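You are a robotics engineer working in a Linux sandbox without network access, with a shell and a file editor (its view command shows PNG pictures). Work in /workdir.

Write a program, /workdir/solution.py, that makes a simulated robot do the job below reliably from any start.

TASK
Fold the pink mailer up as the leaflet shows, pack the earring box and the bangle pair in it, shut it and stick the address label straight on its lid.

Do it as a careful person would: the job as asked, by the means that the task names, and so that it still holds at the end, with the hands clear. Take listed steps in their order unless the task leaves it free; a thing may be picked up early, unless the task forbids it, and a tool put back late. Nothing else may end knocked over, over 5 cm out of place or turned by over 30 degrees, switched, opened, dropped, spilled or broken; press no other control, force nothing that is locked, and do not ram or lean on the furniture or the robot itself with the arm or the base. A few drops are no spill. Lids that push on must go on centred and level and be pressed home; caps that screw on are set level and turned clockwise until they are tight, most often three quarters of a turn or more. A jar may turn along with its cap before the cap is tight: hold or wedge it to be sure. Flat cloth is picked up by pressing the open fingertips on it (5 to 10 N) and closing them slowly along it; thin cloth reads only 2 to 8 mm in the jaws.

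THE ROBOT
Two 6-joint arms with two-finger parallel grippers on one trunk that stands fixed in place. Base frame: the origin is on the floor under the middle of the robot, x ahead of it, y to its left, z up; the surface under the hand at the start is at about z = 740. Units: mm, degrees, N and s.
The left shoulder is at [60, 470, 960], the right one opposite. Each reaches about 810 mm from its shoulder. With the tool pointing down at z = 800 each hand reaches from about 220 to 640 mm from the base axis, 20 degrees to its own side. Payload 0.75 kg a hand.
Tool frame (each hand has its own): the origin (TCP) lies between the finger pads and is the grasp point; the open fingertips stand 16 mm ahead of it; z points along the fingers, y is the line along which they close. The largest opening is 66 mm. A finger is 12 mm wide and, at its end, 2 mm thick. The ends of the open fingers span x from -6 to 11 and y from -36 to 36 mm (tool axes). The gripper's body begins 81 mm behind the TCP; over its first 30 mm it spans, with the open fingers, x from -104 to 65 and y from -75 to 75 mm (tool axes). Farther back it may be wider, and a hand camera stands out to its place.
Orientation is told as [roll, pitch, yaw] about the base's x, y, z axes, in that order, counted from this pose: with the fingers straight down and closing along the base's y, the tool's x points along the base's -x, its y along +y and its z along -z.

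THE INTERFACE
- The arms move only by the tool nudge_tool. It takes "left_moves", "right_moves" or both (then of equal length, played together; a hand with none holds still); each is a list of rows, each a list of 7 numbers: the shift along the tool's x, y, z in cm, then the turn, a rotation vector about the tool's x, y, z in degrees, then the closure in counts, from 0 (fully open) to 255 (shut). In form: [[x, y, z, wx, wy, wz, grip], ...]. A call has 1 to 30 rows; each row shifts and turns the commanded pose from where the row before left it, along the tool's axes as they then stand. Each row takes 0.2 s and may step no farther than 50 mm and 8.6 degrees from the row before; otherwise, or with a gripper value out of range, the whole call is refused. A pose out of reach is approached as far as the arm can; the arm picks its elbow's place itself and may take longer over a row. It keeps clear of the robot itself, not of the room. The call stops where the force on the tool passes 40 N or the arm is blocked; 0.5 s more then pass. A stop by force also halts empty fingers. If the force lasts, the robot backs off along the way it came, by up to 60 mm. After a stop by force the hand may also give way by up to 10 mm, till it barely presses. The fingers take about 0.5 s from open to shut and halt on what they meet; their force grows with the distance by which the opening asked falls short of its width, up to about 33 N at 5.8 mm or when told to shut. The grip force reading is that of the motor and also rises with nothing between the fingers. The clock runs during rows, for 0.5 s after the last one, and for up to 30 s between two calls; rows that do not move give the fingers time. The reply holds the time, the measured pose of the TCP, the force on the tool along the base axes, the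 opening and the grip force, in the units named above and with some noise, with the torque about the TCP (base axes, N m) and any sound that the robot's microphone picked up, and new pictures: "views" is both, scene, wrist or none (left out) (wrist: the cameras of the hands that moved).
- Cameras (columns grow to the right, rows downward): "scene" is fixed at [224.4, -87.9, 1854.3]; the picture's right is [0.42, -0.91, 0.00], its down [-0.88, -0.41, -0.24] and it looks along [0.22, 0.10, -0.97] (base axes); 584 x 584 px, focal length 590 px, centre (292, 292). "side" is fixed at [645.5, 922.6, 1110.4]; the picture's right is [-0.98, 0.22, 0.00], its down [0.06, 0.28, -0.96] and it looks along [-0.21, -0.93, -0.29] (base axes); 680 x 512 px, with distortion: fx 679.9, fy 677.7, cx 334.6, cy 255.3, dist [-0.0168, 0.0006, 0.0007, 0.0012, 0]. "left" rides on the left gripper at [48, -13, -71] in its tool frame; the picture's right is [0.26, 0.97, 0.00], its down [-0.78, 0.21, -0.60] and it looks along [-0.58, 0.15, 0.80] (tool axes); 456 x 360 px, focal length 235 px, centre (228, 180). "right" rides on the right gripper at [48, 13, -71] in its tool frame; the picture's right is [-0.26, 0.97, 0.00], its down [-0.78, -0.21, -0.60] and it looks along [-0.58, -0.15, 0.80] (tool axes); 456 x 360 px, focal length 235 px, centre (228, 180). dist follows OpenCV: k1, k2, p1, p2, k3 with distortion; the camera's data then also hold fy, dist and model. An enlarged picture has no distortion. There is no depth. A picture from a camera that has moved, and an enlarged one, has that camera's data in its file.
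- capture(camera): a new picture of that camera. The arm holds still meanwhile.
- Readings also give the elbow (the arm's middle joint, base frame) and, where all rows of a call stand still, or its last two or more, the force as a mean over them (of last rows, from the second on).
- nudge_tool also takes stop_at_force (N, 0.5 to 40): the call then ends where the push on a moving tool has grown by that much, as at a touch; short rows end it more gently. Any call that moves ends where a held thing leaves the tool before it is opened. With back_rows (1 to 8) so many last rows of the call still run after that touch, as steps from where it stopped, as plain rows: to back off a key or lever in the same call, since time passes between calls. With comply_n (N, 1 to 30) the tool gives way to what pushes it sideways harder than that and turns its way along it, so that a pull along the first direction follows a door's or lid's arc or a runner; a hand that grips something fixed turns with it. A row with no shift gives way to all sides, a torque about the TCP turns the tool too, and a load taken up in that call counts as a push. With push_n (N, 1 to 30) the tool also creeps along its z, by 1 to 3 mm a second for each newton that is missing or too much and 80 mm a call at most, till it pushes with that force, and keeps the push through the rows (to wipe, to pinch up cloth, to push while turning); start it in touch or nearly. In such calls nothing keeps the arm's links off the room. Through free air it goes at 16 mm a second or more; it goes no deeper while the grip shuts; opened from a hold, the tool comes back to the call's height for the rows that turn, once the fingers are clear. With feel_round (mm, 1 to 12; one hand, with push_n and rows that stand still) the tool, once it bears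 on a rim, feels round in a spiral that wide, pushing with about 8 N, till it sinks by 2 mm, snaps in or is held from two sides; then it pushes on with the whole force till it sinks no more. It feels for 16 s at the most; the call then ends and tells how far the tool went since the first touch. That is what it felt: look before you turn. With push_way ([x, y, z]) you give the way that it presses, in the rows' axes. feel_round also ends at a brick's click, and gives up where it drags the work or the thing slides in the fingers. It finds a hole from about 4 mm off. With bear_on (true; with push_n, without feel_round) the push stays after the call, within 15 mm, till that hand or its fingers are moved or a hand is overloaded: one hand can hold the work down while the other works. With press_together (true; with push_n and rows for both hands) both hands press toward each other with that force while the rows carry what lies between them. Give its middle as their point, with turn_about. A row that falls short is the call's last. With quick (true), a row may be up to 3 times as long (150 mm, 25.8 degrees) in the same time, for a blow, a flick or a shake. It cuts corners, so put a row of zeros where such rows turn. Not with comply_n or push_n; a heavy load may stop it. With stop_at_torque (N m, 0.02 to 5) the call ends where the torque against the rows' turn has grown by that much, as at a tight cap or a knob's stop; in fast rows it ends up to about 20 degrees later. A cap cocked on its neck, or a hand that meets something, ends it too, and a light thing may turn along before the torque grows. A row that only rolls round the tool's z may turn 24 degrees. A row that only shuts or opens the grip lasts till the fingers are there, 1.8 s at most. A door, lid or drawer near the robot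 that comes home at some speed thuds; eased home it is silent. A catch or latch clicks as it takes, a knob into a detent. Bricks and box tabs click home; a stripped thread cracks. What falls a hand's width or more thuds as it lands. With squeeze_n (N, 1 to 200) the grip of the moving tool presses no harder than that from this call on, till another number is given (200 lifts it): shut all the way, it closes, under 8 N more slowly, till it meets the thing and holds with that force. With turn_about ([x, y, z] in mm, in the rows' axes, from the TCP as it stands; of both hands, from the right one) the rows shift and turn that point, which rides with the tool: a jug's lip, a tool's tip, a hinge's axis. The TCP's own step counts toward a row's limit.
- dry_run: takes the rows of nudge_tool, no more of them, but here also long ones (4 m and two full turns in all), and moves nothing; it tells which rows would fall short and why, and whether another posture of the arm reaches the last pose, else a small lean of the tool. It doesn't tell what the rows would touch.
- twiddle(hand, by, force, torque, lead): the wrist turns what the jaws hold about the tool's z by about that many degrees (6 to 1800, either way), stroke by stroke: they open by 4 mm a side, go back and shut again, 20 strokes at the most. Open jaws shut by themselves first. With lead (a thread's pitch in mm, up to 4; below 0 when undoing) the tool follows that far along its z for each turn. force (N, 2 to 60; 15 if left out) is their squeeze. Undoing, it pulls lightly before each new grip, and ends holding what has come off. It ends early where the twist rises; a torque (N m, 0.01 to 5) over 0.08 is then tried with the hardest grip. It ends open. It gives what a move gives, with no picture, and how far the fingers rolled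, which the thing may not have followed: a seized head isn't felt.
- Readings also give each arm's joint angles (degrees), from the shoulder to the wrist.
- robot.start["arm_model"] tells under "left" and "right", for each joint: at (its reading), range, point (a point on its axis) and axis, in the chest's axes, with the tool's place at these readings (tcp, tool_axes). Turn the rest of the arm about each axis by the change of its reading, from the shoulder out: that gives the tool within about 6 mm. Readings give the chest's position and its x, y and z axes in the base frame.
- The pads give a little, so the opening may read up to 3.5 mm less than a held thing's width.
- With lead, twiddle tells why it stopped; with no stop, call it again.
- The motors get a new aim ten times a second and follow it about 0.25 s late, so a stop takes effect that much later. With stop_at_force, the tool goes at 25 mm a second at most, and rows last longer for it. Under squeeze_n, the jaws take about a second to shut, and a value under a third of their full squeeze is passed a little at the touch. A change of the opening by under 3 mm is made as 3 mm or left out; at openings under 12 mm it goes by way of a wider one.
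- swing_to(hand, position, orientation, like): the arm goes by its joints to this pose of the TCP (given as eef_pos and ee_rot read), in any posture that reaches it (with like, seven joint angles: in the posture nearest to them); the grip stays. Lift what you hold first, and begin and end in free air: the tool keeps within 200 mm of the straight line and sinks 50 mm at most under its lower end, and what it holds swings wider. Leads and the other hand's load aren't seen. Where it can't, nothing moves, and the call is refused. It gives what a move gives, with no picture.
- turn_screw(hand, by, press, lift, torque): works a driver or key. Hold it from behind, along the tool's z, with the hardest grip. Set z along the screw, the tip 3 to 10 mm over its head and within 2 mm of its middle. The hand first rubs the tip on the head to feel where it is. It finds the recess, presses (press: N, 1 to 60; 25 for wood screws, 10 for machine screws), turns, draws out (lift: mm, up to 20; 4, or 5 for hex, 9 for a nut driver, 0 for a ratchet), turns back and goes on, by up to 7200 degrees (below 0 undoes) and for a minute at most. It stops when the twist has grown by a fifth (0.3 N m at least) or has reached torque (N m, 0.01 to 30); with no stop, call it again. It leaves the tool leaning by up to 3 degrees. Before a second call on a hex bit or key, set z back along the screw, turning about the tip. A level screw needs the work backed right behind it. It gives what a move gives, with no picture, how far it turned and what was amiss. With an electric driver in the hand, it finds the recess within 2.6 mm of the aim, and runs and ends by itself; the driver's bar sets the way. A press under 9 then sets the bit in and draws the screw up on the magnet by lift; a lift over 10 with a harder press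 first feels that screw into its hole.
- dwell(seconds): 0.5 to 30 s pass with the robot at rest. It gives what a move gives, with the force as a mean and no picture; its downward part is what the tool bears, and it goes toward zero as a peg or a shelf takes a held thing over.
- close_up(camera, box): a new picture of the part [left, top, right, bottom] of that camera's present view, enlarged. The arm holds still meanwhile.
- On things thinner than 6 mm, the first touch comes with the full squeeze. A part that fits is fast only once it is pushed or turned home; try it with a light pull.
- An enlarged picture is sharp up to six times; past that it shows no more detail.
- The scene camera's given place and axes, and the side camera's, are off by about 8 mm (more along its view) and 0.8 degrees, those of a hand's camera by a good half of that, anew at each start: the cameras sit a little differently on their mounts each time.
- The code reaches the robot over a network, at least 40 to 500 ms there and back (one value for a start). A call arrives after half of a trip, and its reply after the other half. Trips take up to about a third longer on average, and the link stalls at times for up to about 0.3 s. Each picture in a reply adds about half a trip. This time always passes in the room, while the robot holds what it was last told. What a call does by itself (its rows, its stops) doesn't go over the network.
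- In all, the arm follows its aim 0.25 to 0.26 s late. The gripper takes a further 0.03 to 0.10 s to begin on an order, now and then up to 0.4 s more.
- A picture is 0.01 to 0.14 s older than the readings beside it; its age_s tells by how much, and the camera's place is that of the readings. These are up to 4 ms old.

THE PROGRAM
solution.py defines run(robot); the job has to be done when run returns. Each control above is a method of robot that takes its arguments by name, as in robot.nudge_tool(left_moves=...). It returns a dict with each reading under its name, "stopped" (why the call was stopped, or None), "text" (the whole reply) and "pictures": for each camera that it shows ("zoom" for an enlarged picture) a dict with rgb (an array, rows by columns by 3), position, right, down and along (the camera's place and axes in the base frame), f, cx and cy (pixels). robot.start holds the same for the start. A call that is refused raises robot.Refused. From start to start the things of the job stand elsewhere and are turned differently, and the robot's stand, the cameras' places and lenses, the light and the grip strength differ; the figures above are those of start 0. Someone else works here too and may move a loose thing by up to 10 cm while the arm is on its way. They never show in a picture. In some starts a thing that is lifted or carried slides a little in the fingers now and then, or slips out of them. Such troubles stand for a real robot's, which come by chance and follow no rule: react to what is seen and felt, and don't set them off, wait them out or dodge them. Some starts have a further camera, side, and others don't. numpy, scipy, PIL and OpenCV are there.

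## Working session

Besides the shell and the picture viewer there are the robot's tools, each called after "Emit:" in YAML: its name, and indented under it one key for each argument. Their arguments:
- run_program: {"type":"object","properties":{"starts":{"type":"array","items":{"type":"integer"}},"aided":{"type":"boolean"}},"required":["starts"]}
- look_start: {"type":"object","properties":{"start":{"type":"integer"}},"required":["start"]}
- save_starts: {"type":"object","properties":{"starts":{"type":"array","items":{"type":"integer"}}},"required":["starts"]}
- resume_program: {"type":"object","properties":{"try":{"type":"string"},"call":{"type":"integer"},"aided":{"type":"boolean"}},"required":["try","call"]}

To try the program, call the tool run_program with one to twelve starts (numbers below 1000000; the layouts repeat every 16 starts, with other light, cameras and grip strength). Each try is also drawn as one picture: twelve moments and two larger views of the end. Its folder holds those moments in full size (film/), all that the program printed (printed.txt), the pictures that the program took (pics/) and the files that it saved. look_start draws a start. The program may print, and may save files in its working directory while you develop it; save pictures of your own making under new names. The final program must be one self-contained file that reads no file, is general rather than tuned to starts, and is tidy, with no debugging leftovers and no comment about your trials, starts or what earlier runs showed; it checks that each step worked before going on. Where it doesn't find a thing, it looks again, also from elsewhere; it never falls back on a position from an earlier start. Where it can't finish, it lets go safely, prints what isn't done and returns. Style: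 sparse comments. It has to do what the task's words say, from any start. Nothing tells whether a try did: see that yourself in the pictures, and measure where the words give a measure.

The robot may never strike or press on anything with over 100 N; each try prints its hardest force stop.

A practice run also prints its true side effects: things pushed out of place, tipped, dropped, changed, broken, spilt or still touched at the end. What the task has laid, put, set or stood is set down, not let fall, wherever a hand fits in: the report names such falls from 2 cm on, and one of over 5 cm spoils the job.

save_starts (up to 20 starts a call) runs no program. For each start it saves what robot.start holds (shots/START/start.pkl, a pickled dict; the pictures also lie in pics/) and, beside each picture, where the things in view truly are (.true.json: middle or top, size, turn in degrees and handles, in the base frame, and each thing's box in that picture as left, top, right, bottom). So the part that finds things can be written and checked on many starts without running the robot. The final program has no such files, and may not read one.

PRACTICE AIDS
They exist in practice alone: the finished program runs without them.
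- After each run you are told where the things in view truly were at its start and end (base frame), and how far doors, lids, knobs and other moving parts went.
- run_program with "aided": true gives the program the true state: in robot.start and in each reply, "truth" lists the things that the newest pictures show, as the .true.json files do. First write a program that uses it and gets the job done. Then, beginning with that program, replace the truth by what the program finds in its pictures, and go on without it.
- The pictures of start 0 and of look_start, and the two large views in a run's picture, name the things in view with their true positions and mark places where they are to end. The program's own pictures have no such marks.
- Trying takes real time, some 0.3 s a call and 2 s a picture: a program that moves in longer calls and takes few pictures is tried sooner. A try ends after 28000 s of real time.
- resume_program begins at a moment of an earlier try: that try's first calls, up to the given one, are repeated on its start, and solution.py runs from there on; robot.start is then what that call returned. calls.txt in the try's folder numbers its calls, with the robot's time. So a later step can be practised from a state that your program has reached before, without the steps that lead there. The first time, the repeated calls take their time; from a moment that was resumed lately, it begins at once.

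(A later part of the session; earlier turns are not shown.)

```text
truly, at the end (base frame, mm): pink mailer middle [365.0, 104.0, 741.0], turned -90.0 degrees; earring box middle [379.0, 67.0, 752.0], turned 99.0 degrees; pink mailer inside top [369.0, 104.0, 743.0], turned -90.0 degrees; bangle pair middle [371.0, 137.0, 753.0], turned -152.0 degrees; address label middle [362.0, 82.0, 804.0], turned -88.0 degrees; order board middle [399.0, 383.0, 745.0], turned -133.0 degrees; pink mailer left wall top middle [364.0, 185.0, 805.0], turned to 81.3 degrees (shut 90.0, open 0.0); pink mailer left outer wall middle [364.0, 188.0, 773.0], turned to 89.6 degrees (shut 90.0, open 0.0); pink mailer left front ear middle [335.0, 184.0, 772.0], turned to 89.5 degrees (shut 90.0, open 0.0); pink mailer left inner wall middle [364.0, 181.0, 775.0], turned to 97.9 degrees (shut 90.0, open 0.0); pink mailer left lid wing middle [366.0, 175.0, 779.0], turned to 92.6 degrees (shut 90.0, open 0.0); pink mailer left back ear middle [392.0, 185.0, 771.0], turned to 89.5 degrees (shut 90.0, open 0.0); pink mailer lid middle [365.0, 104.0, 802.0], turned to 91.5 degrees (shut 90.0, open 0.0); pink mailer right wall top middle [365.0, 24.0, 805.0], turned to 82.5 degrees (shut 90.0, open 0.0); pink mailer front wall middle [313.0, 104.0, 773.0], turned to 89.3 degrees (shut 90.0, open 0.0); pink mailer tuck flap middle [316.0, 104.0, 772.0], turned to 88.1 degrees (shut 90.0, open 0.0)
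truly, parts that move: pink mailer back wall turns from 90 (shut) to 0 (open) degrees: -0 at the start, -0 to 146.4 on the way, 91.1 at the end; pink mailer lid turns from 90 (shut) to 0 (open) degrees: -0 at the start, -1.7 to 91.5 on the way, 91.5 at the end; pink mailer right back ear turns from 90 (shut) to 0 (open) degrees: 0 at the start, -28.9 to 166.3 on the way, 89.5 at the end; pink mailer left back ear turns from 90 (shut) to 0 (open) degrees: 0 at the start, -38.1 to 165.5 on the way, 89.5 at the end; pink mailer right lid wing turns from 90 (shut) to 0 (open) degrees: 0 at the start, 0 to 172 on the way, 94.3 at the end; pink mailer left lid wing turns from 90 (shut) to 0 (open) degrees: 0 at the start, -13.2 to 171.8 on the way, 92.6 at the end; pink mailer tuck flap turns from 90 (shut) to 0 (open) degrees: -0 at the start, -0 to 127.3 on the way, 88.1 at the end; pink mailer right outer wall turns from 90 (shut) to 0 (open) degrees: -0 at the start, -7.4 to 90.6 on the way, 89.6 at the end
The mailer is folded, packed, shut and labelled.

start 206: the program ran to its end; ended at 1027 s after 453 calls; force stops 0; side effects: none; picture: runs/065_start206/film.png
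truly, at the start (base frame, mm): pink mailer middle [236.0, -1.0, 741.0], turned -97.0 degrees; earring box middle [434.0, 373.0, 760.0], turned -133.0 degrees; pink mailer inside top [240.0, -1.0, 743.0], turned -97.0 degrees; bangle pair middle [365.0, 452.0, 761.0], turned -139.0 degrees; address label middle [398.0, -256.0, 815.0], turned -89.0 degrees; pink mailer back wall middle [319.0, -11.0, 741.0], turned to -0.0 degrees (shut 90.0, open 0.0); pink mailer right back ear middle [305.0, -112.0, 741.0], turned to 0.0 degrees (shut 90.0, open 0.0); pink mailer right outer wall middle [222.0, -115.0, 741.0], turned to -0.0 degrees (shut 90.0, open 0.0); pink mailer lid middle [400.0, -21.0, 741.0], turned to -0.0 degrees (shut 90.0, open 0.0); pink mailer left back ear middle [330.0, 91.0, 741.0], turned to 0.0 degrees (shut 90.0, open 0.0); pink mailer front wall middle [154.0, 10.0, 741.0], turned to -0.0 degrees (shut 90.0, open 0.0); pink mailer right lid wing middle [388.0, -115.0, 741.0], turned to 0.0 degrees (shut 90.0, open 0.0); pink mailer left outer wall middle [251.0, 114.0, 741.0], turned to -0.0 degrees (shut 90.0, open 0.0); pink mailer right wall top middle [218.0, -149.0, 741.0], turned to -0.0 degrees (shut 90.0, open 0.0); pink mailer right front ear middle [143.0, -92.0, 741.0], turned to -0.0 degrees (shut 90.0, open 0.0); pink mailer left lid wing middle [411.0, 73.0, 741.0], turned to 0.0 degrees (shut 90.0, open 0.0)
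truly, at the end (base frame, mm): pink mailer middle [359.0, 161.0, 741.0], turned -89.0 degrees; earring box middle [370.0, 124.0, 752.0], turned -174.0 degrees; pink mailer inside top [363.0, 161.0, 743.0], turned -89.0 degrees; bangle pair middle [364.0, 193.0, 753.0], turned -169.0 degrees; address label middle [358.0, 140.0, 804.0], turned -89.0 degrees; order board middle [398.0, 415.0, 745.0], turned -139.0 degrees; pink mailer left wall top middle [358.0, 241.0, 805.0], turned to 83.2 degrees (shut 90.0, open 0.0); pink mailer left outer wall middle [358.0, 244.0, 773.0], turned to 89.6 degrees (shut 90.0, open 0.0); pink mailer left front ear middle [328.0, 241.0, 772.0], turned to 89.5 degrees (shut 90.0, open 0.0); pink mailer left inner wall middle [358.0, 237.0, 775.0], turned to 96.1 degrees (shut 90.0, open 0.0); pink mailer left back ear middle [386.0, 241.0, 771.0], turned to 89.5 degrees (shut 90.0, open 0.0); pink mailer left lid wing middle [359.0, 232.0, 779.0], turned to 92.7 degrees (shut 90.0, open 0.0); pink mailer right wall top middle [360.0, 81.0, 805.0], turned to 80.8 degrees (shut 90.0, open 0.0); pink mailer lid middle [359.0, 161.0, 802.0], turned to 91.5 degrees (shut 90.0, open 0.0); label feeder middle [446.0, -256.0, 777.0], turned -89.0 degrees; pink mailer front wall middle [307.0, 160.0, 773.0], turned to 89.3 degrees (shut 90.0, open 0.0)
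truly, parts that move: pink mailer back wall turns from 90 (shut) to 0 (open) degrees: -0 at the start, -0.1 to 145.7 on the way, 91.1 at the end; pink mailer right back ear turns from 90 (shut) to 0 (open) degrees: 0 at the start, -21.6 to 162.5 on the way, 89.9 at the end; pink mailer right outer wall turns from 90 (shut) to 0 (open) degrees: -0 at the start, -6.3 to 91 on the way, 89.6 at the end; pink mailer lid turns from 90 (shut) to 0 (open) degrees: -0 at the start, -6.2 to 91.5 on the way, 91.5 at the end; pink mailer left back ear turns from 90 (shut) to 0 (open) degrees: 0 at the start, -39.5 to 161.7 on the way, 89.5 at the end; pink mailer front wall turns from 90 (shut) to 0 (open) degrees: -0 at the start, -0.2 to 147.2 on the way, 89.3 at the end; pink mailer right lid wing turns from 90 (shut) to 0 (open) degrees: 0 at the start, -2.2 to 171.3 on the way, 92 at the end; pink mailer left outer wall turns from 90 (shut) to 0 (open) degrees: -0 at the start, -0.1 to 89.9 on the way, 89.6 at the end
The mailer is folded, packed, shut and labelled.

start 207: the program ran to its end; ended at 1090 s after 487 calls; force stops 0; side effects: none; picture: runs/065_start207/film.png
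truly, at the start (base frame, mm): pink mailer middle [382.0, -136.0, 741.0], turned -109.0 degrees; earring box middle [479.0, 177.0, 760.0], turned -115.0 degrees; pink mailer inside top [386.0, -137.0, 743.0], turned -109.0 degrees; bangle pair middle [388.0, 230.0, 761.0], turned -121.0 degrees; address label middle [429.0, -462.0, 815.0], turned -115.0 degrees; pink mailer right wall top middle [334.0, -278.0, 741.0], turned to -0.0 degrees (shut 90.0, open 0.0); pink mailer right outer wall middle [345.0, -245.0, 741.0], turned to -0.0 degrees (shut 90.0, open 0.0); pink mailer right inner wall middle [323.0, -310.0, 741.0], turned to -0.0 degrees (shut 90.0, open 0.0); pink mailer right front ear middle [272.0, -207.0, 741.0], turned to -0.0 degrees (shut 90.0, open 0.0); pink mailer right back ear middle [427.0, -259.0, 741.0], turned to 0.0 degrees (shut 90.0, open 0.0); pink mailer left front ear middle [338.0, -12.0, 741.0], turned to -0.0 degrees (shut 90.0, open 0.0); pink mailer left inner wall middle [441.0, 39.0, 741.0], turned to -0.0 degrees (shut 90.0, open 0.0); order board middle [431.0, 205.0, 745.0], turned -121.0 degrees; pink mailer left wall top middle [430.0, 6.0, 741.0], turned to -0.0 degrees (shut 90.0, open 0.0); pink mailer left outer wall middle [419.0, -27.0, 741.0], turned to -0.0 degrees (shut 90.0, open 0.0); pink mailer front wall middle [304.0, -109.0, 741.0], turned to 0.0 degrees (shut 90.0, open 0.0)
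truly, at the end (base frame, mm): pink mailer middle [372.0, 18.0, 741.0], turned -90.0 degrees; earring box middle [382.0, -17.0, 752.0], turned -86.0 degrees; pink mailer inside top [376.0, 18.0, 743.0], turned -90.0 degrees; bangle pair middle [382.0, 53.0, 753.0], turned -128.0 degrees; address label middle [375.0, -7.0, 804.0], turned -85.0 degrees; order board middle [432.0, 205.0, 745.0], turned -121.0 degrees; pink mailer left wall top middle [372.0, 98.0, 805.0], turned to 83.0 degrees (shut 90.0, open 0.0); pink mailer left front ear middle [342.0, 98.0, 772.0], turned to 89.5 degrees (shut 90.0, open 0.0); pink mailer left outer wall middle [372.0, 101.0, 773.0], turned to 89.6 degrees (shut 90.0, open 0.0); pink mailer left inner wall middle [372.0, 94.0, 775.0], turned to 96.3 degrees (shut 90.0, open 0.0); pink mailer left lid wing middle [373.0, 89.0, 779.0], turned to 93.0 degrees (shut 90.0, open 0.0); pink mailer left back ear middle [400.0, 98.0, 771.0], turned to 89.5 degrees (shut 90.0, open 0.0); pink mailer right wall top middle [373.0, -62.0, 805.0], turned to 81.4 degrees (shut 90.0, open 0.0); pink mailer right lid wing middle [374.0, -53.0, 779.0], turned to 92.1 degrees (shut 90.0, open 0.0); pink mailer front wall middle [320.0, 18.0, 773.0], turned to 89.3 degrees (shut 90.0, open 0.0); pink mailer lid middle [372.0, 18.0, 802.0], turned to 91.5 degrees (shut 90.0, open 0.0)
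truly, parts that move: pink mailer right wall top turns from 90 (shut) to 0 (open) degrees: -0 at the start, -10.1 to 98.6 on the way, 81.4 at the end; pink mailer right outer wall turns from 90 (shut) to 0 (open) degrees: -0 at the start, -8.3 to 90.5 on the way, 89.6 at the end; pink mailer right inner wall turns from 90 (shut) to 0 (open) degrees: -0 at the start, -8.9 to 108.8 on the way, 97.9 at the end; pink mailer right front ear turns from 90 (shut) to 0 (open) degrees: -0 at the start, -29.1 to 166.1 on the way, 89.5 at the end; pink mailer right back ear turns from 90 (shut) to 0 (open) degrees: 0 at the start, -27.5 to 171.6 on the way, 89.5 at the end; pink mailer left front ear turns from 90 (shut) to 0 (open) degrees: -0 at the start, -44.1 to 163.2 on the way, 89.5 at the end; pink mailer left inner wall turns from 90 (shut) to 0 (open) degrees: -0 at the start, -12.4 to 102.4 on the way, 96.3 at the end; pink mailer left wall top turns from 90 (shut) to 0 (open) degrees: -0 at the start, -5.8 to 96.6 on the way, 83 at the end
The mailer is folded, packed, shut and labelled.

start 208: the program ran to its end; ended at 1038 s after 453 calls; force stops 0; side effects: none; picture: runs/065_start208/film.png
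truly, at the start (base frame, mm): pink mailer middle [353.0, 76.0, 741.0], turned -108.0 degrees; earring box middle [540.0, 393.0, 760.0], turned 6.0 degrees; pink mailer inside top [357.0, 74.0, 743.0], turned -108.0 degrees; bangle pair middle [540.0, 288.0, 761.0], turned 0.0 degrees; address label middle [378.0, -346.0, 815.0], turned -68.0 degrees; pink mailer right outer wall middle [318.0, -34.0, 741.0], turned to -0.0 degrees (shut 90.0, open 0.0); pink mailer right wall top middle [307.0, -67.0, 741.0], turned to -0.0 degrees (shut 90.0, open 0.0); pink mailer right inner wall middle [296.0, -99.0, 741.0], turned to -0.0 degrees (shut 90.0, open 0.0); pink mailer right front ear middle [244.0, 4.0, 741.0], turned to -0.0 degrees (shut 90.0, open 0.0); pink mailer left inner wall middle [411.0, 250.0, 741.0], turned to -0.0 degrees (shut 90.0, open 0.0); pink mailer left front ear middle [308.0, 199.0, 741.0], turned to -0.0 degrees (shut 90.0, open 0.0); pink mailer left wall top middle [400.0, 218.0, 741.0], turned to -0.0 degrees (shut 90.0, open 0.0); pink mailer right back ear middle [399.0, -47.0, 741.0], turned to 0.0 degrees (shut 90.0, open 0.0); pink mailer left outer wall middle [389.0, 185.0, 741.0], turned to -0.0 degrees (shut 90.0, open 0.0); pink mailer front wall middle [275.0, 101.0, 741.0], turned to 0.0 degrees (shut 90.0, open 0.0); pink mailer back wall middle [433.0, 50.0, 741.0], turned to -0.0 degrees (shut 90.0, open 0.0)
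truly, at the end (base frame, mm): pink mailer middle [361.0, 109.0, 741.0], turned -89.0 degrees; earring box middle [375.0, 74.0, 752.0], turned -82.0 degrees; pink mailer inside top [365.0, 109.0, 743.0], turned -89.0 degrees; bangle pair middle [367.0, 145.0, 753.0], turned -60.0 degrees; address label middle [365.0, 83.0, 804.0], turned -88.0 degrees; order board middle [540.0, 339.0, 745.0], turned 0.0 degrees; pink mailer left wall top middle [360.0, 189.0, 805.0], turned to 81.1 degrees (shut 90.0, open 0.0); pink mailer left outer wall middle [360.0, 192.0, 773.0], turned to 89.6 degrees (shut 90.0, open 0.0); pink mailer left front ear middle [331.0, 189.0, 772.0], turned to 89.5 degrees (shut 90.0, open 0.0); pink mailer left inner wall middle [360.0, 185.0, 775.0], turned to 98.2 degrees (shut 90.0, open 0.0); pink mailer left back ear middle [389.0, 189.0, 771.0], turned to 89.5 degrees (shut 90.0, open 0.0); pink mailer left lid wing middle [362.0, 180.0, 779.0], turned to 92.7 degrees (shut 90.0, open 0.0); pink mailer lid middle [362.0, 109.0, 802.0], turned to 91.5 degrees (shut 90.0, open 0.0); pink mailer right wall top middle [363.0, 29.0, 805.0], turned to 83.7 degrees (shut 90.0, open 0.0); pink mailer front wall middle [310.0, 108.0, 773.0], turned to 89.3 degrees (shut 90.0, open 0.0); pink mailer tuck flap middle [313.0, 108.0, 772.0], turned to 88.1 degrees (shut 90.0, open 0.0)
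truly, parts that move: pink mailer right outer wall turns from 90 (shut) to 0 (open) degrees: -0 at the start, -10.6 to 89.8 on the way, 89.6 at the end; pink mailer right wall top turns from 90 (shut) to 0 (open) degrees: -0 at the start, -12.4 to 98.2 on the way, 83.7 at the end; pink mailer right inner wall turns from 90 (shut) to 0 (open) degrees: -0 at the start, -11 to 100.9 on the way, 95.6 at the end; pink mailer right front ear turns from 90 (shut) to 0 (open) degrees: -0 at the start, -35.7 to 165.2 on the way, 89.5 at the end; pink mailer left inner wall turns from 90 (shut) to 0 (open) degrees: -0 at the start, -8.5 to 109.3 on the way, 98.2 at the end; pink mailer left front ear turns from 90 (shut) to 0 (open) degrees: -0 at the start, -43.7 to 162.2 on the way, 89.5 at the end; pink mailer left wall top turns from 90 (shut) to 0 (open) degrees: -0 at the start, -10.3 to 98.3 on the way, 81.1 at the end; pink mailer right back ear turns from 90 (shut) to 0 (open) degrees: 0 at the start, -30.5 to 163.3 on the way, 89.5 at the end
The mailer is folded, packed, shut and labelled.

start 209: the program ran to its end; ended at 730 s after 314 calls; force stops 0; side effects: none; picture: runs/065_start209/film.png
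truly, at the start (base frame, mm): pink mailer middle [290.0, 32.0, 741.0], turned -78.0 degrees; earring box middle [358.0, 451.0, 760.0], turned -30.0 degrees; pink mailer inside top [294.0, 32.0, 743.0], turned -78.0 degrees; bangle pair middle [297.0, 365.0, 761.0], turned -36.0 degrees; address label middle [396.0, -325.0, 815.0], turned -67.0 degrees; order board middle [326.0, 406.0, 745.0], turned -36.0 degrees; pink mailer right outer wall middle [315.0, -81.0, 741.0], turned to -0.0 degrees (shut 90.0, open 0.0); pink mailer front wall middle [209.0, 14.0, 741.0], turned to 0.0 degrees (shut 90.0, open 0.0); pink mailer right front ear middle [232.0, -86.0, 741.0], turned to -0.0 degrees (shut 90.0, open 0.0); pink mailer back wall middle [371.0, 49.0, 741.0], turned to -0.0 degrees (shut 90.0, open 0.0); pink mailer right wall top middle [322.0, -115.0, 741.0], turned to -0.0 degrees (shut 90.0, open 0.0); pink mailer right back ear middle [392.0, -51.0, 741.0], turned to 0.0 degrees (shut 90.0, open 0.0); pink mailer right inner wall middle [330.0, -148.0, 741.0], turned to -0.0 degrees (shut 90.0, open 0.0); pink mailer left outer wall middle [265.0, 144.0, 741.0], turned to -0.0 degrees (shut 90.0, open 0.0); pink mailer left front ear middle [188.0, 114.0, 741.0], turned to -0.0 degrees (shut 90.0, open 0.0); pink mailer left lid wing middle [430.0, 160.0, 741.0], turned to 0.0 degrees (shut 90.0, open 0.0)
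truly, at the end (base frame, mm): pink mailer middle [363.0, 96.0, 741.0], turned -90.0 degrees; earring box middle [358.0, 451.0, 760.0], turned -30.0 degrees; pink mailer inside top [367.0, 96.0, 743.0], turned -90.0 degrees; bangle pair middle [297.0, 365.0, 761.0], turned -36.0 degrees; address label middle [396.0, -325.0, 815.0], turned -67.0 degrees; label feeder middle [440.0, -306.0, 777.0], turned -67.0 degrees; pink mailer right inner wall middle [364.0, -50.0, 819.0], turned to 1.7 degrees (shut 90.0, open 0.0); order board middle [326.0, 406.0, 745.0], turned -36.0 degrees; pink mailer right wall top middle [364.0, -33.0, 789.0], turned to 13.4 degrees (shut 90.0, open 0.0); pink mailer right lid wing middle [415.0, 1.0, 854.0], turned to 6.3 degrees (shut 90.0, open 0.0); pink mailer left lid wing middle [417.0, 191.0, 854.0], turned to 0.6 degrees (shut 90.0, open 0.0); pink mailer right outer wall middle [364.0, -10.0, 764.0], turned to 45.3 degrees (shut 90.0, open 0.0); pink mailer right front ear middle [334.0, 18.0, 772.0], turned to 95.8 degrees (shut 90.0, open 0.0); pink mailer right back ear middle [393.0, 19.0, 772.0], turned to 97.7 degrees (shut 90.0, open 0.0); pink mailer left wall top middle [363.0, 176.0, 805.0], turned to 82.0 degrees (shut 90.0, open 0.0); pink mailer left back ear middle [393.0, 176.0, 772.0], turned to 89.4 degrees (shut 90.0, open 0.0)
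truly, parts that move: pink mailer right outer wall turns from 90 (shut) to 0 (open) degrees: -0 at the start, -4 to 88.6 on the way, 45.3 at the end; pink mailer front wall turns from 90 (shut) to 0 (open) degrees: 0 at the start, 0 to 147.7 on the way, 89.2 at the end; pink mailer right front ear turns from 90 (shut) to 0 (open) degrees: -0 at the start, -34.7 to 165.3 on the way, 95.8 at the end; pink mailer back wall turns from 90 (shut) to 0 (open) degrees: -0 at the start, -0 to 146.4 on the way, 89 at the end; pink mailer right wall top turns from 90 (shut) to 0 (open) degrees: -0 at the start, -2.3 to 35.8 on the way, 13.4 at the end; pink mailer right back ear turns from 90 (shut) to 0 (open) degrees: 0 at the start, -28.9 to 168.6 on the way, 97.7 at the end; pink mailer right inner wall turns from 90 (shut) to 0 (open) degrees: -0 at the start, -6.8 to 21.1 on the way, 1.7 at the end; pink mailer left outer wall turns from 90 (shut) to 0 (open) degrees: -0 at the start, -0.1 to 89.9 on the way, 89.6 at the end
Stopped, because the side flap was missed. Not done: lock the right side wall; pack the earring box; pack the bangle pair; fold the lid's right wing; fold its tuck flap and left wing; shut the lid; lay the label on the lid; press the label down.

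start 210: the program ran to its end; ended at 1020 s after 387 calls; force stops 1, the hardest at 40 N; side effects: none; picture: runs/065_start210/film.png
truly, at the start (base frame, mm): pink mailer middle [357.0, 43.0, 741.0], turned -62.0 degrees; earring box middle [422.0, 333.0, 760.0], turned 138.0 degrees; pink mailer inside top [361.0, 45.0, 743.0], turned -62.0 degrees; bangle pair middle [500.0, 403.0, 761.0], turned 132.0 degrees; address label middle [389.0, -361.0, 815.0], turned -53.0 degrees; pink mailer right front ear middle [334.0, -86.0, 741.0], turned to -0.0 degrees (shut 90.0, open 0.0); pink mailer right outer wall middle [412.0, -58.0, 741.0], turned to -0.0 degrees (shut 90.0, open 0.0); pink mailer right wall top middle [428.0, -89.0, 741.0], turned to -0.0 degrees (shut 90.0, open 0.0); pink mailer front wall middle [285.0, 4.0, 741.0], turned to 0.0 degrees (shut 90.0, open 0.0); pink mailer right inner wall middle [444.0, -119.0, 741.0], turned to -0.0 degrees (shut 90.0, open 0.0); pink mailer right back ear middle [478.0, -9.0, 741.0], turned to 0.0 degrees (shut 90.0, open 0.0); pink mailer left back ear middle [381.0, 172.0, 741.0], turned to 0.0 degrees (shut 90.0, open 0.0); pink mailer left wall top middle [287.0, 175.0, 741.0], turned to -0.0 degrees (shut 90.0, open 0.0); pink mailer back wall middle [431.0, 82.0, 741.0], turned to -0.0 degrees (shut 90.0, open 0.0); pink mailer left inner wall middle [271.0, 205.0, 741.0], turned to -0.0 degrees (shut 90.0, open 0.0); pink mailer left outer wall middle [303.0, 145.0, 741.0], turned to -0.0 degrees (shut 90.0, open 0.0)
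truly, at the end (base frame, mm): pink mailer middle [357.0, 63.0, 741.0], turned -89.0 degrees; earring box middle [422.0, 333.0, 760.0], turned 138.0 degrees; pink mailer inside top [361.0, 63.0, 743.0], turned -89.0 degrees; bangle pair middle [500.0, 403.0, 761.0], turned 132.0 degrees; address label middle [389.0, -361.0, 815.0], turned -53.0 degrees; label feeder middle [427.0, -332.0, 777.0], turned -53.0 degrees; order board middle [463.0, 370.0, 745.0], turned 132.0 degrees; pink mailer left lid wing middle [408.0, 159.0, 854.0], turned to 0.9 degrees (shut 90.0, open 0.0); pink mailer left wall top middle [356.0, 143.0, 805.0], turned to 81.1 degrees (shut 90.0, open 0.0); pink mailer right inner wall middle [358.0, -66.0, 788.0], turned to 29.8 degrees (shut 90.0, open 0.0); pink mailer right wall top middle [358.0, -82.0, 759.0], turned to 78.8 degrees (shut 90.0, open 0.0); pink mailer left back ear middle [385.0, 144.0, 772.0], turned to 89.5 degrees (shut 90.0, open 0.0); pink mailer left outer wall middle [356.0, 147.0, 773.0], turned to 89.6 degrees (shut 90.0, open 0.0); pink mailer left inner wall middle [356.0, 139.0, 775.0], turned to 98.2 degrees (shut 90.0, open 0.0); pink mailer left front ear middle [327.0, 143.0, 771.0], turned to 89.5 degrees (shut 90.0, open 0.0); pink mailer tuck flap middle [412.0, 64.0, 932.0], turned to -0.0 degrees (shut 90.0, open 0.0)
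truly, parts that move: pink mailer right front ear turns from 90 (shut) to 0 (open) degrees: -0 at the start, -35.3 to 164 on the way, 96.2 at the end; pink mailer right outer wall turns from 90 (shut) to 0 (open) degrees: -0 at the start, -7.9 to 90.1 on the way, 12.4 at the end; pink mailer right wall top turns from 90 (shut) to 0 (open) degrees: -0 at the start, -4.7 to 134.1 on the way, 78.8 at the end; pink mailer front wall turns from 90 (shut) to 0 (open) degrees: 0 at the start, 0 to 148 on the way, 91 at the end; pink mailer right inner wall turns from 90 (shut) to 0 (open) degrees: -0 at the start, -7.4 to 76.4 on the way, 29.8 at the end; pink mailer right back ear turns from 90 (shut) to 0 (open) degrees: 0 at the start, -29.7 to 171.3 on the way, 100.1 at the end; pink mailer left back ear turns from 90 (shut) to 0 (open) degrees: 0 at the start, -38.4 to 162.6 on the way, 89.5 at the end; pink mailer left wall top turns from 90 (shut) to 0 (open) degrees: -0 at the start, -10.5 to 98.4 on the way, 81.1 at the end
Stopped, because the arm was stopped: stopped in row 16 (right hand): the force on the tool passed its limit at 40 N (the readings are from after the stop); the commanded pose is now the measured one. Not done: lock the right side wall; pack the earring box; pack the bangle pair; fold the lid's right wing; fold its tuck flap and left wing; shut the lid; lay the label on the lid; press the label down.

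start 211: the program ran to its end; ended at 1222 s after 460 calls; force stops 0; side effects: none; picture: runs/065_start211/film.png
truly, at the start (base frame, mm): pink mailer middle [362.0, 34.0, 741.0], turned -92.0 degrees; earring box middle [585.0, 383.0, 760.0], turned -49.0 degrees; pink mailer inside top [366.0, 33.0, 743.0], turned -92.0 degrees; bangle pair middle [499.0, 322.0, 761.0], turned -55.0 degrees; address label middle [447.0, -332.0, 815.0], turned -85.0 degrees; pink mailer left inner wall middle [369.0, 217.0, 741.0], turned to -0.0 degrees (shut 90.0, open 0.0); pink mailer left wall top middle [368.0, 183.0, 741.0], turned to -0.0 degrees (shut 90.0, open 0.0); pink mailer left outer wall middle [366.0, 148.0, 741.0], turned to -0.0 degrees (shut 90.0, open 0.0); pink mailer left front ear middle [284.0, 139.0, 741.0], turned to -0.0 degrees (shut 90.0, open 0.0); pink mailer left back ear middle [447.0, 133.0, 741.0], turned to 0.0 degrees (shut 90.0, open 0.0); pink mailer right front ear middle [277.0, -66.0, 741.0], turned to -0.0 degrees (shut 90.0, open 0.0); pink mailer left lid wing middle [530.0, 122.0, 741.0], turned to 0.0 degrees (shut 90.0, open 0.0); pink mailer right outer wall middle [358.0, -81.0, 741.0], turned to -0.0 degrees (shut 90.0, open 0.0); pink mailer front wall middle [279.0, 37.0, 741.0], turned to 0.0 degrees (shut 90.0, open 0.0); pink mailer right wall top middle [356.0, -116.0, 741.0], turned to -0.0 degrees (shut 90.0, open 0.0); pink mailer back wall middle [445.0, 30.0, 741.0], turned to -0.0 degrees (shut 90.0, open 0.0)
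truly, at the end (base frame, mm): pink mailer middle [368.0, 92.0, 741.0], turned -89.0 degrees; earring box middle [379.0, 51.0, 752.0], turned -86.0 degrees; pink mailer inside top [372.0, 92.0, 743.0], turned -89.0 degrees; bangle pair middle [374.0, 123.0, 753.0], turned -69.0 degrees; address label middle [367.0, 66.0, 804.0], turned -89.0 degrees; order board middle [540.0, 351.0, 745.0], turned -55.0 degrees; pink mailer left wall top middle [368.0, 172.0, 805.0], turned to 81.9 degrees (shut 90.0, open 0.0); pink mailer left outer wall middle [368.0, 175.0, 773.0], turned to 89.6 degrees (shut 90.0, open 0.0); pink mailer left front ear middle [338.0, 171.0, 772.0], turned to 89.5 degrees (shut 90.0, open 0.0); pink mailer left inner wall middle [368.0, 168.0, 775.0], turned to 97.4 degrees (shut 90.0, open 0.0); pink mailer left back ear middle [396.0, 172.0, 771.0], turned to 89.5 degrees (shut 90.0, open 0.0); pink mailer left lid wing middle [369.0, 162.0, 779.0], turned to 94.6 degrees (shut 90.0, open 0.0); pink mailer lid middle [369.0, 92.0, 802.0], turned to 91.5 degrees (shut 90.0, open 0.0); pink mailer right wall top middle [369.0, 11.0, 805.0], turned to 83.1 degrees (shut 90.0, open 0.0); pink mailer front wall middle [316.0, 91.0, 773.0], turned to 89.3 degrees (shut 90.0, open 0.0); pink mailer tuck flap middle [319.0, 91.0, 772.0], turned to 88.1 degrees (shut 90.0, open 0.0)
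truly, parts that move: pink mailer left inner wall turns from 90 (shut) to 0 (open) degrees: -0 at the start, -12.2 to 109 on the way, 97.4 at the end; pink mailer left wall top turns from 90 (shut) to 0 (open) degrees: -0 at the start, -7.5 to 98.1 on the way, 81.9 at the end; pink mailer left outer wall turns from 90 (shut) to 0 (open) degrees: -0 at the start, -0.1 to 89.9 on the way, 89.6 at the end; pink mailer left front ear turns from 90 (shut) to 0 (open) degrees: -0 at the start, -43 to 164.5 on the way, 89.5 at the end; pink mailer left back ear turns from 90 (shut) to 0 (open) degrees: 0 at the start, -38.6 to 163.2 on the way, 89.5 at the end; pink mailer right front ear turns from 90 (shut) to 0 (open) degrees: -0 at the start, -25.8 to 164.3 on the way, 89.7 at the end; pink mailer left lid wing turns from 90 (shut) to 0 (open) degrees: 0 at the start, -7.9 to 172 on the way, 94.6 at the end; pink mailer right outer wall turns from 90 (shut) to 0 (open) degrees: -0 at the start, -3.5 to 90.4 on the way, 89.6 at the end
The mailer is folded, packed, shut and labelled.
```

View /workdir/runs/065_start200/film.png

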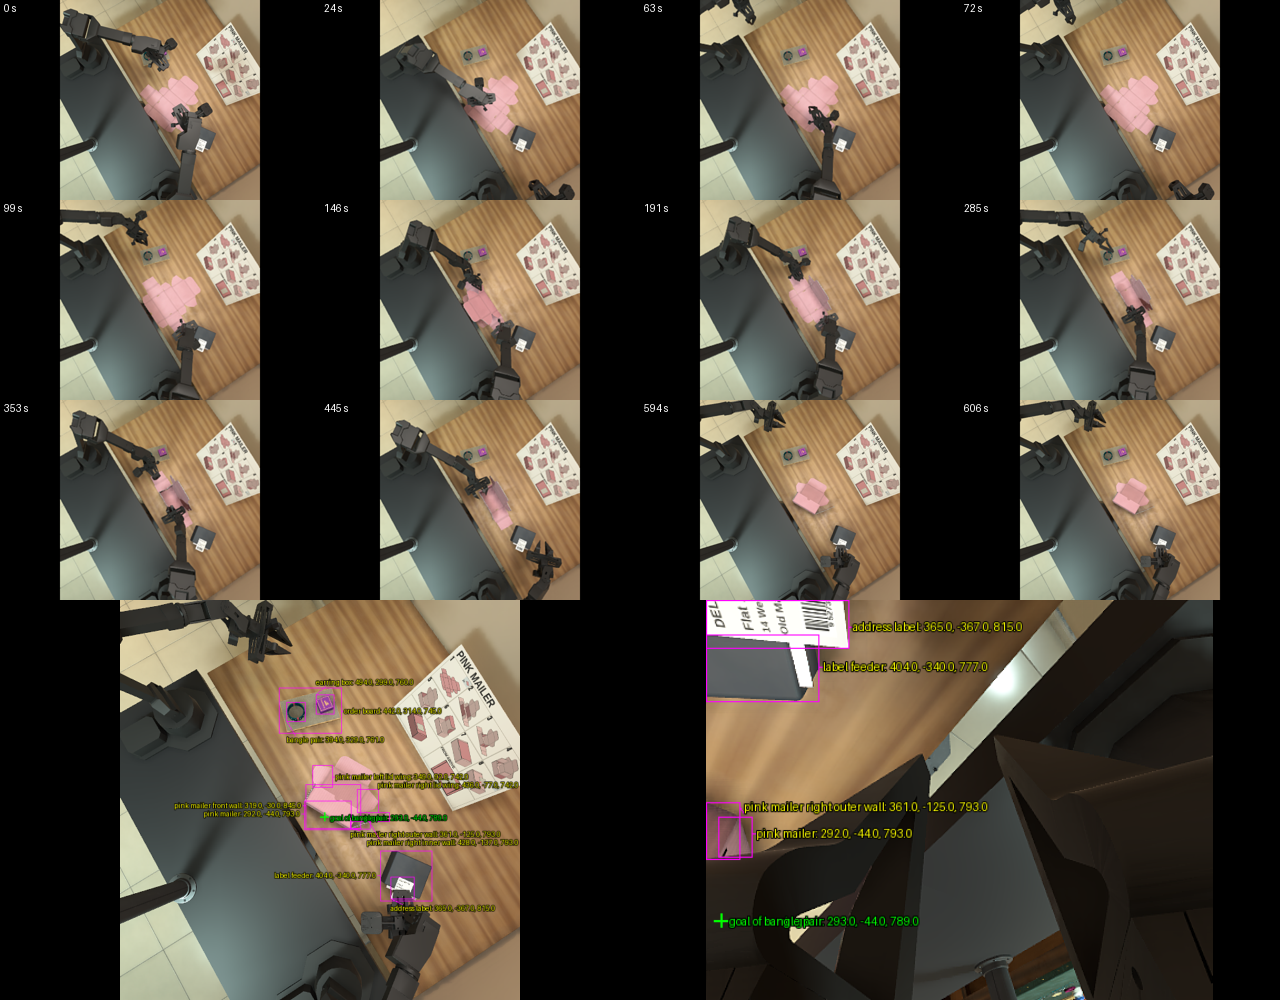

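```bash
cd /workdir && cat lg.py && cat q.sh && ls runs/065_start200 && ls runs/065_start200/pics | wc -l && head -c 1500 runs/065_start200/calls.txt; cat build.py; cat x/full.py; cat dev.py
```

```text
"""lg.py RUN STATE from to : the calls in the mailer's axes"""
from off import *
run,st,a,b=sys.argv[1],sys.argv[2],int(sys.argv[3]),int(sys.argv[4])
m=state(run,st).mailer
if len(sys.argv)>5: m=Mailer(*map(float,sys.argv[5:8]))
for e in log(run):
    if a<=e['n']<=b and 'args' in e:
        out=[]
        for arm in ('left','right'):
            if arm+'_moves' in e['args'] or e['args'].get('hand')==arm:
                h,g=Pose(*e['here'][arm]),Pose(*e['goal'][arm])
                out.append(f"{arm[0]} n={len(e['args'].get(arm+'_moves',[]))} {m.own(h.p)} miss {(h.p-g.p)@m.R} rot {turn_of(h.R@g.R.T)@m.R} w {h.gap} F {np.round(np.array(e['reply'][arm+'_contact_force'])@m.R).astype(int)}")
        tf=true_folds(e) if e['cams'] else {}
        print(e['n'],e['name'][:5],' | '.join(out).replace('[ ','[').replace('  ',' ').replace('  ',' '),' '.join(f'{nm(k)}={v:.0f}' for k,v in tf.items() if abs(v)>1))
#!/bin/bash
# terse notes of a run
./nn.sh "$@" | grep -v -E '^[0-9]+ (pried|released|ear over|drawn|ironed|low|raised|slid|back|free|deep|top over|side pinched|wing |tuck |let go|pressed|off|end|pinched)|^ (return|self\.|q = |arm = |present|reply|r = |raise|move|experiment|note)|^$' | sed -E 's/ LABEL \[[^]]*\] / LABEL /; s/ z \[[0-9., ]*\] size.*//; s/ (Li|Ri|Lt|Rt)=(8[0-5]|9[4-9])//g; s/ B=(89|90|91)//g; s/\| \[.*$//; s/; the commanded pose.*//; s/ T: *$//' | cut -c1-${WW:-170}
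calls.txt
film
film.png
pics
printed.txt
solution.py
90
1 1.8 s swing_to
2 3.8 s swing_to
3 4.0 s capture
4 9.5 s nudge_tool
5 10.3 s nudge_tool
6 10.4 s capture
7 13.3 s nudge_tool
8 14.1 s nudge_tool
9 14.2 s capture
10 16.2 s nudge_tool
11 17.0 s nudge_tool
12 17.1 s capture
13 19.9 s nudge_tool
14 20.7 s nudge_tool
15 20.9 s capture
16 23.6 s nudge_tool
17 24.4 s nudge_tool
18 24.5 s capture
19 26.8 s nudge_tool
20 27.6 s nudge_tool
21 27.7 s capture
22 30.6 s nudge_tool
23 31.4 s nudge_tool
24 31.5 s capture
25 36.0 s nudge_tool
26 40.6 s nudge_tool
27 41.4 s nudge_tool
28 41.5 s capture
29 44.6 s nudge_tool
30 45.4 s nudge_tool
31 45.5 s capture
32 47.4 s nudge_tool
33 48.2 s nudge_tool
34 48.3 s capture
35 51.4 s nudge_tool
36 52.2 s nudge_tool
37 52.3 s capture
38 55.2 s nudge_tool
39 56.0 s nudge_tool
40 56.1 s capture
41 58.4 s nudge_tool
42 59.2 s nudge_tool
43 59.3 s capture
44 62.8 s nudge_tool
45 63.7 s nudge_tool
46 63.8 s capture
47 67.7 s nudge_tool
48 67.8 s capture
49 68.9 s close_up
50 69.8 s nudge_tool
51 69.8 s capture
52 70.8 s nudge_tool
53 71.0 s capture
54 71.9 s nudge_tool
55 72.0 s capture
56 72.8 s close_up
57 75.7 s nudge_tool
58 80.5 s nudge_tool
59 84.5 s nudge_tool
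60 86.3 s nudge_tool
61 87.8 s nudge_tool
62 90.0 s nudge_tool
63 91.2 s nudge_tool
64 92.0 s nudge_tool
65 93.6 s nudge_tool
66 96.7 s nudge_tool
67 96.8 s close_up
68 99.2 s nudge_tool
69 101.2 s nudge_tool
70 103.0 s nudge_tool
71 105.7 s nudge_tool
72 106.9 s nudge_tool
73 107.9 s nudge_tool
74 114.5 s nudge_tool
75 116.1 s nudge_too"""build.py EXPERIMENT.py [RUN_DIR STATE] | build.py final"""
import sys,glob,base64,zlib,re
src=''.join(open(f).read() for f in sorted(glob.glob('src/[a-y]_*.py')))
if sys.argv[1]=='final':
    out=''.join(l for l in (src+open('src/z_main.py').read()).splitlines(True) if not re.search(r'\.(peek|mark|seen)\(|\bnote\(|truth_note\(',l))
    assert not re.search('TRUTH|NCALL|traceback',out)
else:
    st=''
    if len(sys.argv)>2:
        st=base64.b64encode(zlib.compress(open(f'runs/{sys.argv[2]}/state_{sys.argv[3]}.pkl','rb').read())).decode()
        print([l.strip() for l in open(f'runs/{sys.argv[2]}/states.txt') if l.split()[0]==sys.argv[3]])
    out=src+'\nCHECK=1\n'+open('dev.py').read()+f'\nSTATE="{st}"\n'+open(sys.argv[1]).read()
compile(out,'solution.py','exec')
open('solution.py','w').write(out)
PEEK[0]=False
FIRST,LAST=0,99
def experiment(job):
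    for k,(name,*step) in enumerate(job.steps()):
        if FIRST<=k<=LAST:
            note('==',k,name,LOG[-1]['reply'].get('t') if LOG else ''); job.mark(f's{k}'); job.attempt(*step)


# ================= development layer
import re, pickle, io, base64, zlib, sys, traceback, time
np.set_printoptions(precision=1, suppress=True, linewidth=200)
LOG = []
NCALL = [0]
TRUTH = {}
SEEN = {}
_call = Rig.call


def _logged(self, name, **k):
    NCALL[0] += 1
    try:
        r = _call(self, name, **k)
    except Exception as e:
        LOG.append(dict(n=NCALL[0], name=name, refused=str(e)))
        raise
    e = dict(n=NCALL[0], name=name, args=k, reply={a: b for a, b in r.items() if a != 'pictures'},
             here={a.name: tuple(a.here) for a in self.arms}, goal={a.name: tuple(a.goal) for a in self.arms},
             q={a.name: a.q.copy() for a in self.arms}, cams={})
    for c, pic in (r.get('pictures') or {}).items():
        cam = Camera.of(pic)
        if c in ('left', 'right'):
            cam = getattr(self, c).camera(pic)
        elif c == 'scene' or k.get('camera') == 'scene':
            cam = cam._replace(R=self.scene.R, p=self.scene.p)
        e['cams'][c] = tuple(cam._replace(rgb=None))
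    tr = r.get('truth')
    if tr and r.get('pictures'):
        for t in (tr['things'] if isinstance(tr, dict) else tr):
            TRUTH[t['name']] = dict(t, n=NCALL[0])
    LOG.append(e)
    snd = [l for l in r.get('text', '').split('\n') if re.search('sound|click|thud|hear|stopp', l, re.I)]
    if snd:
        note('  SOUND', snd)
    return r


Rig.call = _logged
SHORT = {'front wall': 'F', 'back wall': 'B', 'lid': 'lid', 'tuck flap': 'tuck'}
for _s in ('left', 'right'):
    for _a, _b in [('outer wall', 'o'), ('wall top', 't'), ('inner wall', 'i'), ('front ear', 'fe'), ('back ear', 'be'), ('lid wing', 'w')]:
        SHORT[f'{_s} {_a}'] = _s[0].upper() + _b


def note(*a):
    with open('notes.txt', 'a') as f:
        print(f'{NCALL[0]}', ' '.join(' '.join(map(str, a)).replace('[ ', '[').split(' ')).replace('  ', ' ').replace('  ', ' '), file=f)


def arms_note(job, tag=''):
    out = []
    for a in job.rig.arms:
        if job.mailer is not None and norm(job.mailer.own(a.here.p)) < 530 and norm(a.here.p - SEEN.get(a.name, 0)) + abs(a.width - SEEN.get(a.name + 'w', 0)) > 0.7:
            SEEN[a.name], SEEN[a.name + 'w'] = a.here.p, a.width
            out.append(f'{a.name[0].upper()} {job.mailer.own(a.here.p)} miss {a.miss @ job.mailer.R} w {a.width} F {np.round(a.force @ job.mailer.R).astype(int)}')
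    snd = [l for l in LOG[-1].get('reply', {}).get('text', '').split('\n') if l and not l.startswith(('left_', 'right_', 'chest', 't:')) and 'joints allow' not in l] if LOG else ''
    note(tag, ' | '.join(out), snd or '')


def peek(job, tag='', cams=()):
    n0 = NCALL[0]
    arms_note(job, tag)
    if not cams or not PEEK[0]:
        return
    for c in cams:
        if isinstance(c, str) and c == 'side' and job.side_pic is None:
            c = 'scene'
        if isinstance(c, str) and c == 'side':
            cam = Camera.of(job.side_pic)
            px = cam.project(job.mailer.at([0, 20, 50]))
            h = 170 * cam.f / norm(cam.p - job.mailer.at([0, 0, 0]))
            x0, y0 = np.clip(px[0] - 1.2 * h, 0, 680 - 2.4 * h), np.clip(px[1] - .9 * h, 0, 512 - 1.8 * h)
            job.rig.call('close_up', camera='side', box=[int(x0), int(y0), int(x0 + 2.4 * h), int(y0 + 1.8 * h)])
        elif isinstance(c, Place):
            job.rig.overview(c.at([[-70, -70, 0], [70, 70, 0], [70, -70, 0], [-70, 70, 0]]))
            if job.side_pic is not None:
                cam = Camera.of(job.side_pic); px = cam.project(c.p); h = max(70 * cam.f / norm(cam.p - c.p), 45)
                x0, y0 = np.clip(px[0] - 1.2 * h, 0, 680 - 2.4 * h), np.clip(px[1] - .9 * h, 0, 512 - 1.8 * h)
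                job.rig.call('close_up', camera='side', box=[int(x0), int(y0), int(x0 + 2.4 * h), int(y0 + 1.8 * h)])
        elif not isinstance(c, str):
            job.rig.overview(job.mailer.at(c))
        elif c == 'scene':
            job.rig.overview(job.mailer.at([[-220, -120, 0], [220, -120, 0], [-150, 200, 0], [150, 200, 0]]))
        else:
            job.rig.call('capture', camera=c)
    truth_note(job, n0)


PEEK = [True]


def seen(job, m, spans, share):
    old, job.mailer = job.mailer, m
    truth_note(job, NCALL[0] - 3, f'look {m.x:.0f} {m.y:.0f} {m.yaw:.1f} s={share:.2f} ' + ' '.join(f'{nm(k)}={m.folds[k]:.0f}' for k in spans or ()))
    job.mailer = old


def nm(k): return {'front':'F','back':'B'}.get(k,k) if isinstance(k,str) else ('R' if k[1]>0 else 'L')+''.join(w[0] for w in k[0].split())


def truth_note(job, n0, head='  '):
    if not TRUTH:
        return head.strip() and note(head)
    s = ' '.join(f"{SHORT.get(k[12:], k[12:])}={v['now']:.0f}" for k, v in sorted(TRUTH.items()) if v['n'] > n0 and 'now' in v and abs(v['now']) >= 1)
    m = TRUTH.get('pink mailer')
    l = TRUTH.get('address label')
    if l and l['n'] > n0 and job.mailer.folds['lid'] > 45:
        s += f" LABEL {l['centre']} {job.mailer.own(l['centre'])} yaw {l['yaw']} tilt {l.get('tilt')} z {l.get('foot_top_z')} size {l['size']}"
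    note(head, 'T:', s, '|', m and m['n'] > n0 and f"{job.mailer.own(m['centre'])} {wrap(m['yaw'] - job.mailer.yaw):.0f} {m.get('tilt')}")


class _P(pickle.Pickler):
    def persistent_id(self, o):
        if isinstance(o, type) and globals().get(o.__name__) is o and o.__module__ == Job.__module__:
            return 'c:' + o.__name__
        if o is ROBOT[0]:
            return 'robot'
        if isinstance(o, np.ndarray) and o.ndim == 3 and o.dtype == np.uint8 and o.size > 1e5:
            return 'img:%d,%d,%d' % o.shape


class _U(pickle.Unpickler):
    def persistent_load(self, i):
        if i == 'robot':
            return ROBOT[0]
        if i.startswith('img:'):
            return np.zeros([int(v) for v in i[4:].split(',')], np.uint8)
        return globals()[i[2:]]


ROBOT = [None]


def checkpoint(job, name):
    b = io.BytesIO()
    job.rig.heard = ''
    _P(b).dump((NCALL[0], job))
    open(f'state_{name}.pkl', 'wb').write(b.getvalue())
    open('states.txt', 'a').write(f'{name} {NCALL[0]}\n')


Job.peek, Job.seen, Job.mark = peek, seen, checkpoint


def run(robot):
    ROBOT[0] = robot
    try:
        if STATE:
            NCALL[0], job = _U(io.BytesIO(zlib.decompress(base64.b64decode(STATE)))).load()
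        else:
            job = Job(Rig(robot))
            job.side_pic = robot.start['pictures'].get('side')
        try:
            experiment(job)
        finally:
            checkpoint(job, 'end')
    except Exception:
        note(traceback.format_exc())
        print(traceback.format_exc()[-600:])
    finally:
        pickle.dump(LOG, open('log.pkl', 'wb'))


def _hexa(a, b, step=9):
    """surface points of the solid between two rectangles (x0,x1,y0,y1,z)"""
    a, b = np.array(a, float), np.array(b, float); out = []
    n = int(abs(a[4] - b[4]) / step) + 2
    for k, t in enumerate(np.linspace(0, 1, n)):
        x0, x1, y0, y1, z = a + t * (b - a)
        xs, ys = np.linspace(x0, x1, int(abs(x1 - x0) / step) + 2), np.linspace(y0, y1, int(abs(y1 - y0) / step) + 2)
        out += [(x, y, z) for i, x in enumerate(xs) for j, y in enumerate(ys) if k in (0, n - 1) or i in (0, len(xs) - 1) or j in (0, len(ys) - 1)]
    return np.array(out)


_FINGER = np.vstack([_hexa((-1.5, 8.5, 0, 2.4, 16), (-28, 22, 4.5, 27, -43), 5), _hexa((-28, 22, 4.5, 27, -43), (-20, 20, 5, 27, -81))])
_BODY = {s: dict(rail=_hexa((-38, 38, -75, 75, -81), (-38, 38, -75, 75, -112)), body=_hexa((-35, 35, -40, 40, -112), (-30, 30, -30, 30, -225), 14),
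                 d405=np.vstack([_hexa((-108, -66, -22, 22, -81), (-116, -70, -22, 22, -130)), _hexa((-66, -30, -15, 15, -105), (-66, -30, -15, 15, -150))]),
                 cam=_hexa((42, 65, -13 * s - 12, -13 * s + 12, -64), (42, 65, -13 * s - 12, -13 * s + 12, -92))) for s in (1, -1)}


def hand_parts(arm, pose):
    f = _FINGER + [0, pose.gap / 2, 0]
    parts = dict(_BODY[arm.side], fingers=np.vstack([f, f * [1, -1, 1]]))
    return {k: (v - TIP) @ pose.R.T + pose.p for k, v in parts.items()}


def clearance(job, poses):
    from scipy.spatial import cKDTree
    P = {a: hand_parts(a, p) for a, p in poses.items()}
    out = {}
    for a, parts in P.items():
        body = np.vstack([v for k, v in parts.items() if k != 'fingers'])
        out['table ' + a.name] = body[:, 2].min() - TABLE
        out['plate ' + a.name] = np.maximum(body[:, 0] - 178, body[:, 2] - 834).min()
    A, B = [np.vstack(list(p.values())) for p in P.values()]
    out['hands'] = cKDTree(A).query(B)[0].min()
    return out


_play = Rig.play


def _checked(self, tracks, **k):
    worst = {}
    n = max(map(len, tracks.values()))
    for i in list(range(0, n, 3)) + [n - 1]:
        poses = {a: a.pose_at(*tracks[a][min(i, len(tracks[a]) - 1)]) if a in tracks and norm(a.miss) < 5 else a.here for a in self.arms}
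        for key, v in clearance(None, poses).items():
            worst[key] = min(worst.get(key, 1e9), v)
    bad = {k: round(v) for k, v in worst.items() if v < (20 if k == 'hands' else 8)}
    if bad:
        note('  TIGHT', bad)
    return _play(self, tracks, **k)


if 'CHECK' in globals():
    Rig.play = _checked
```

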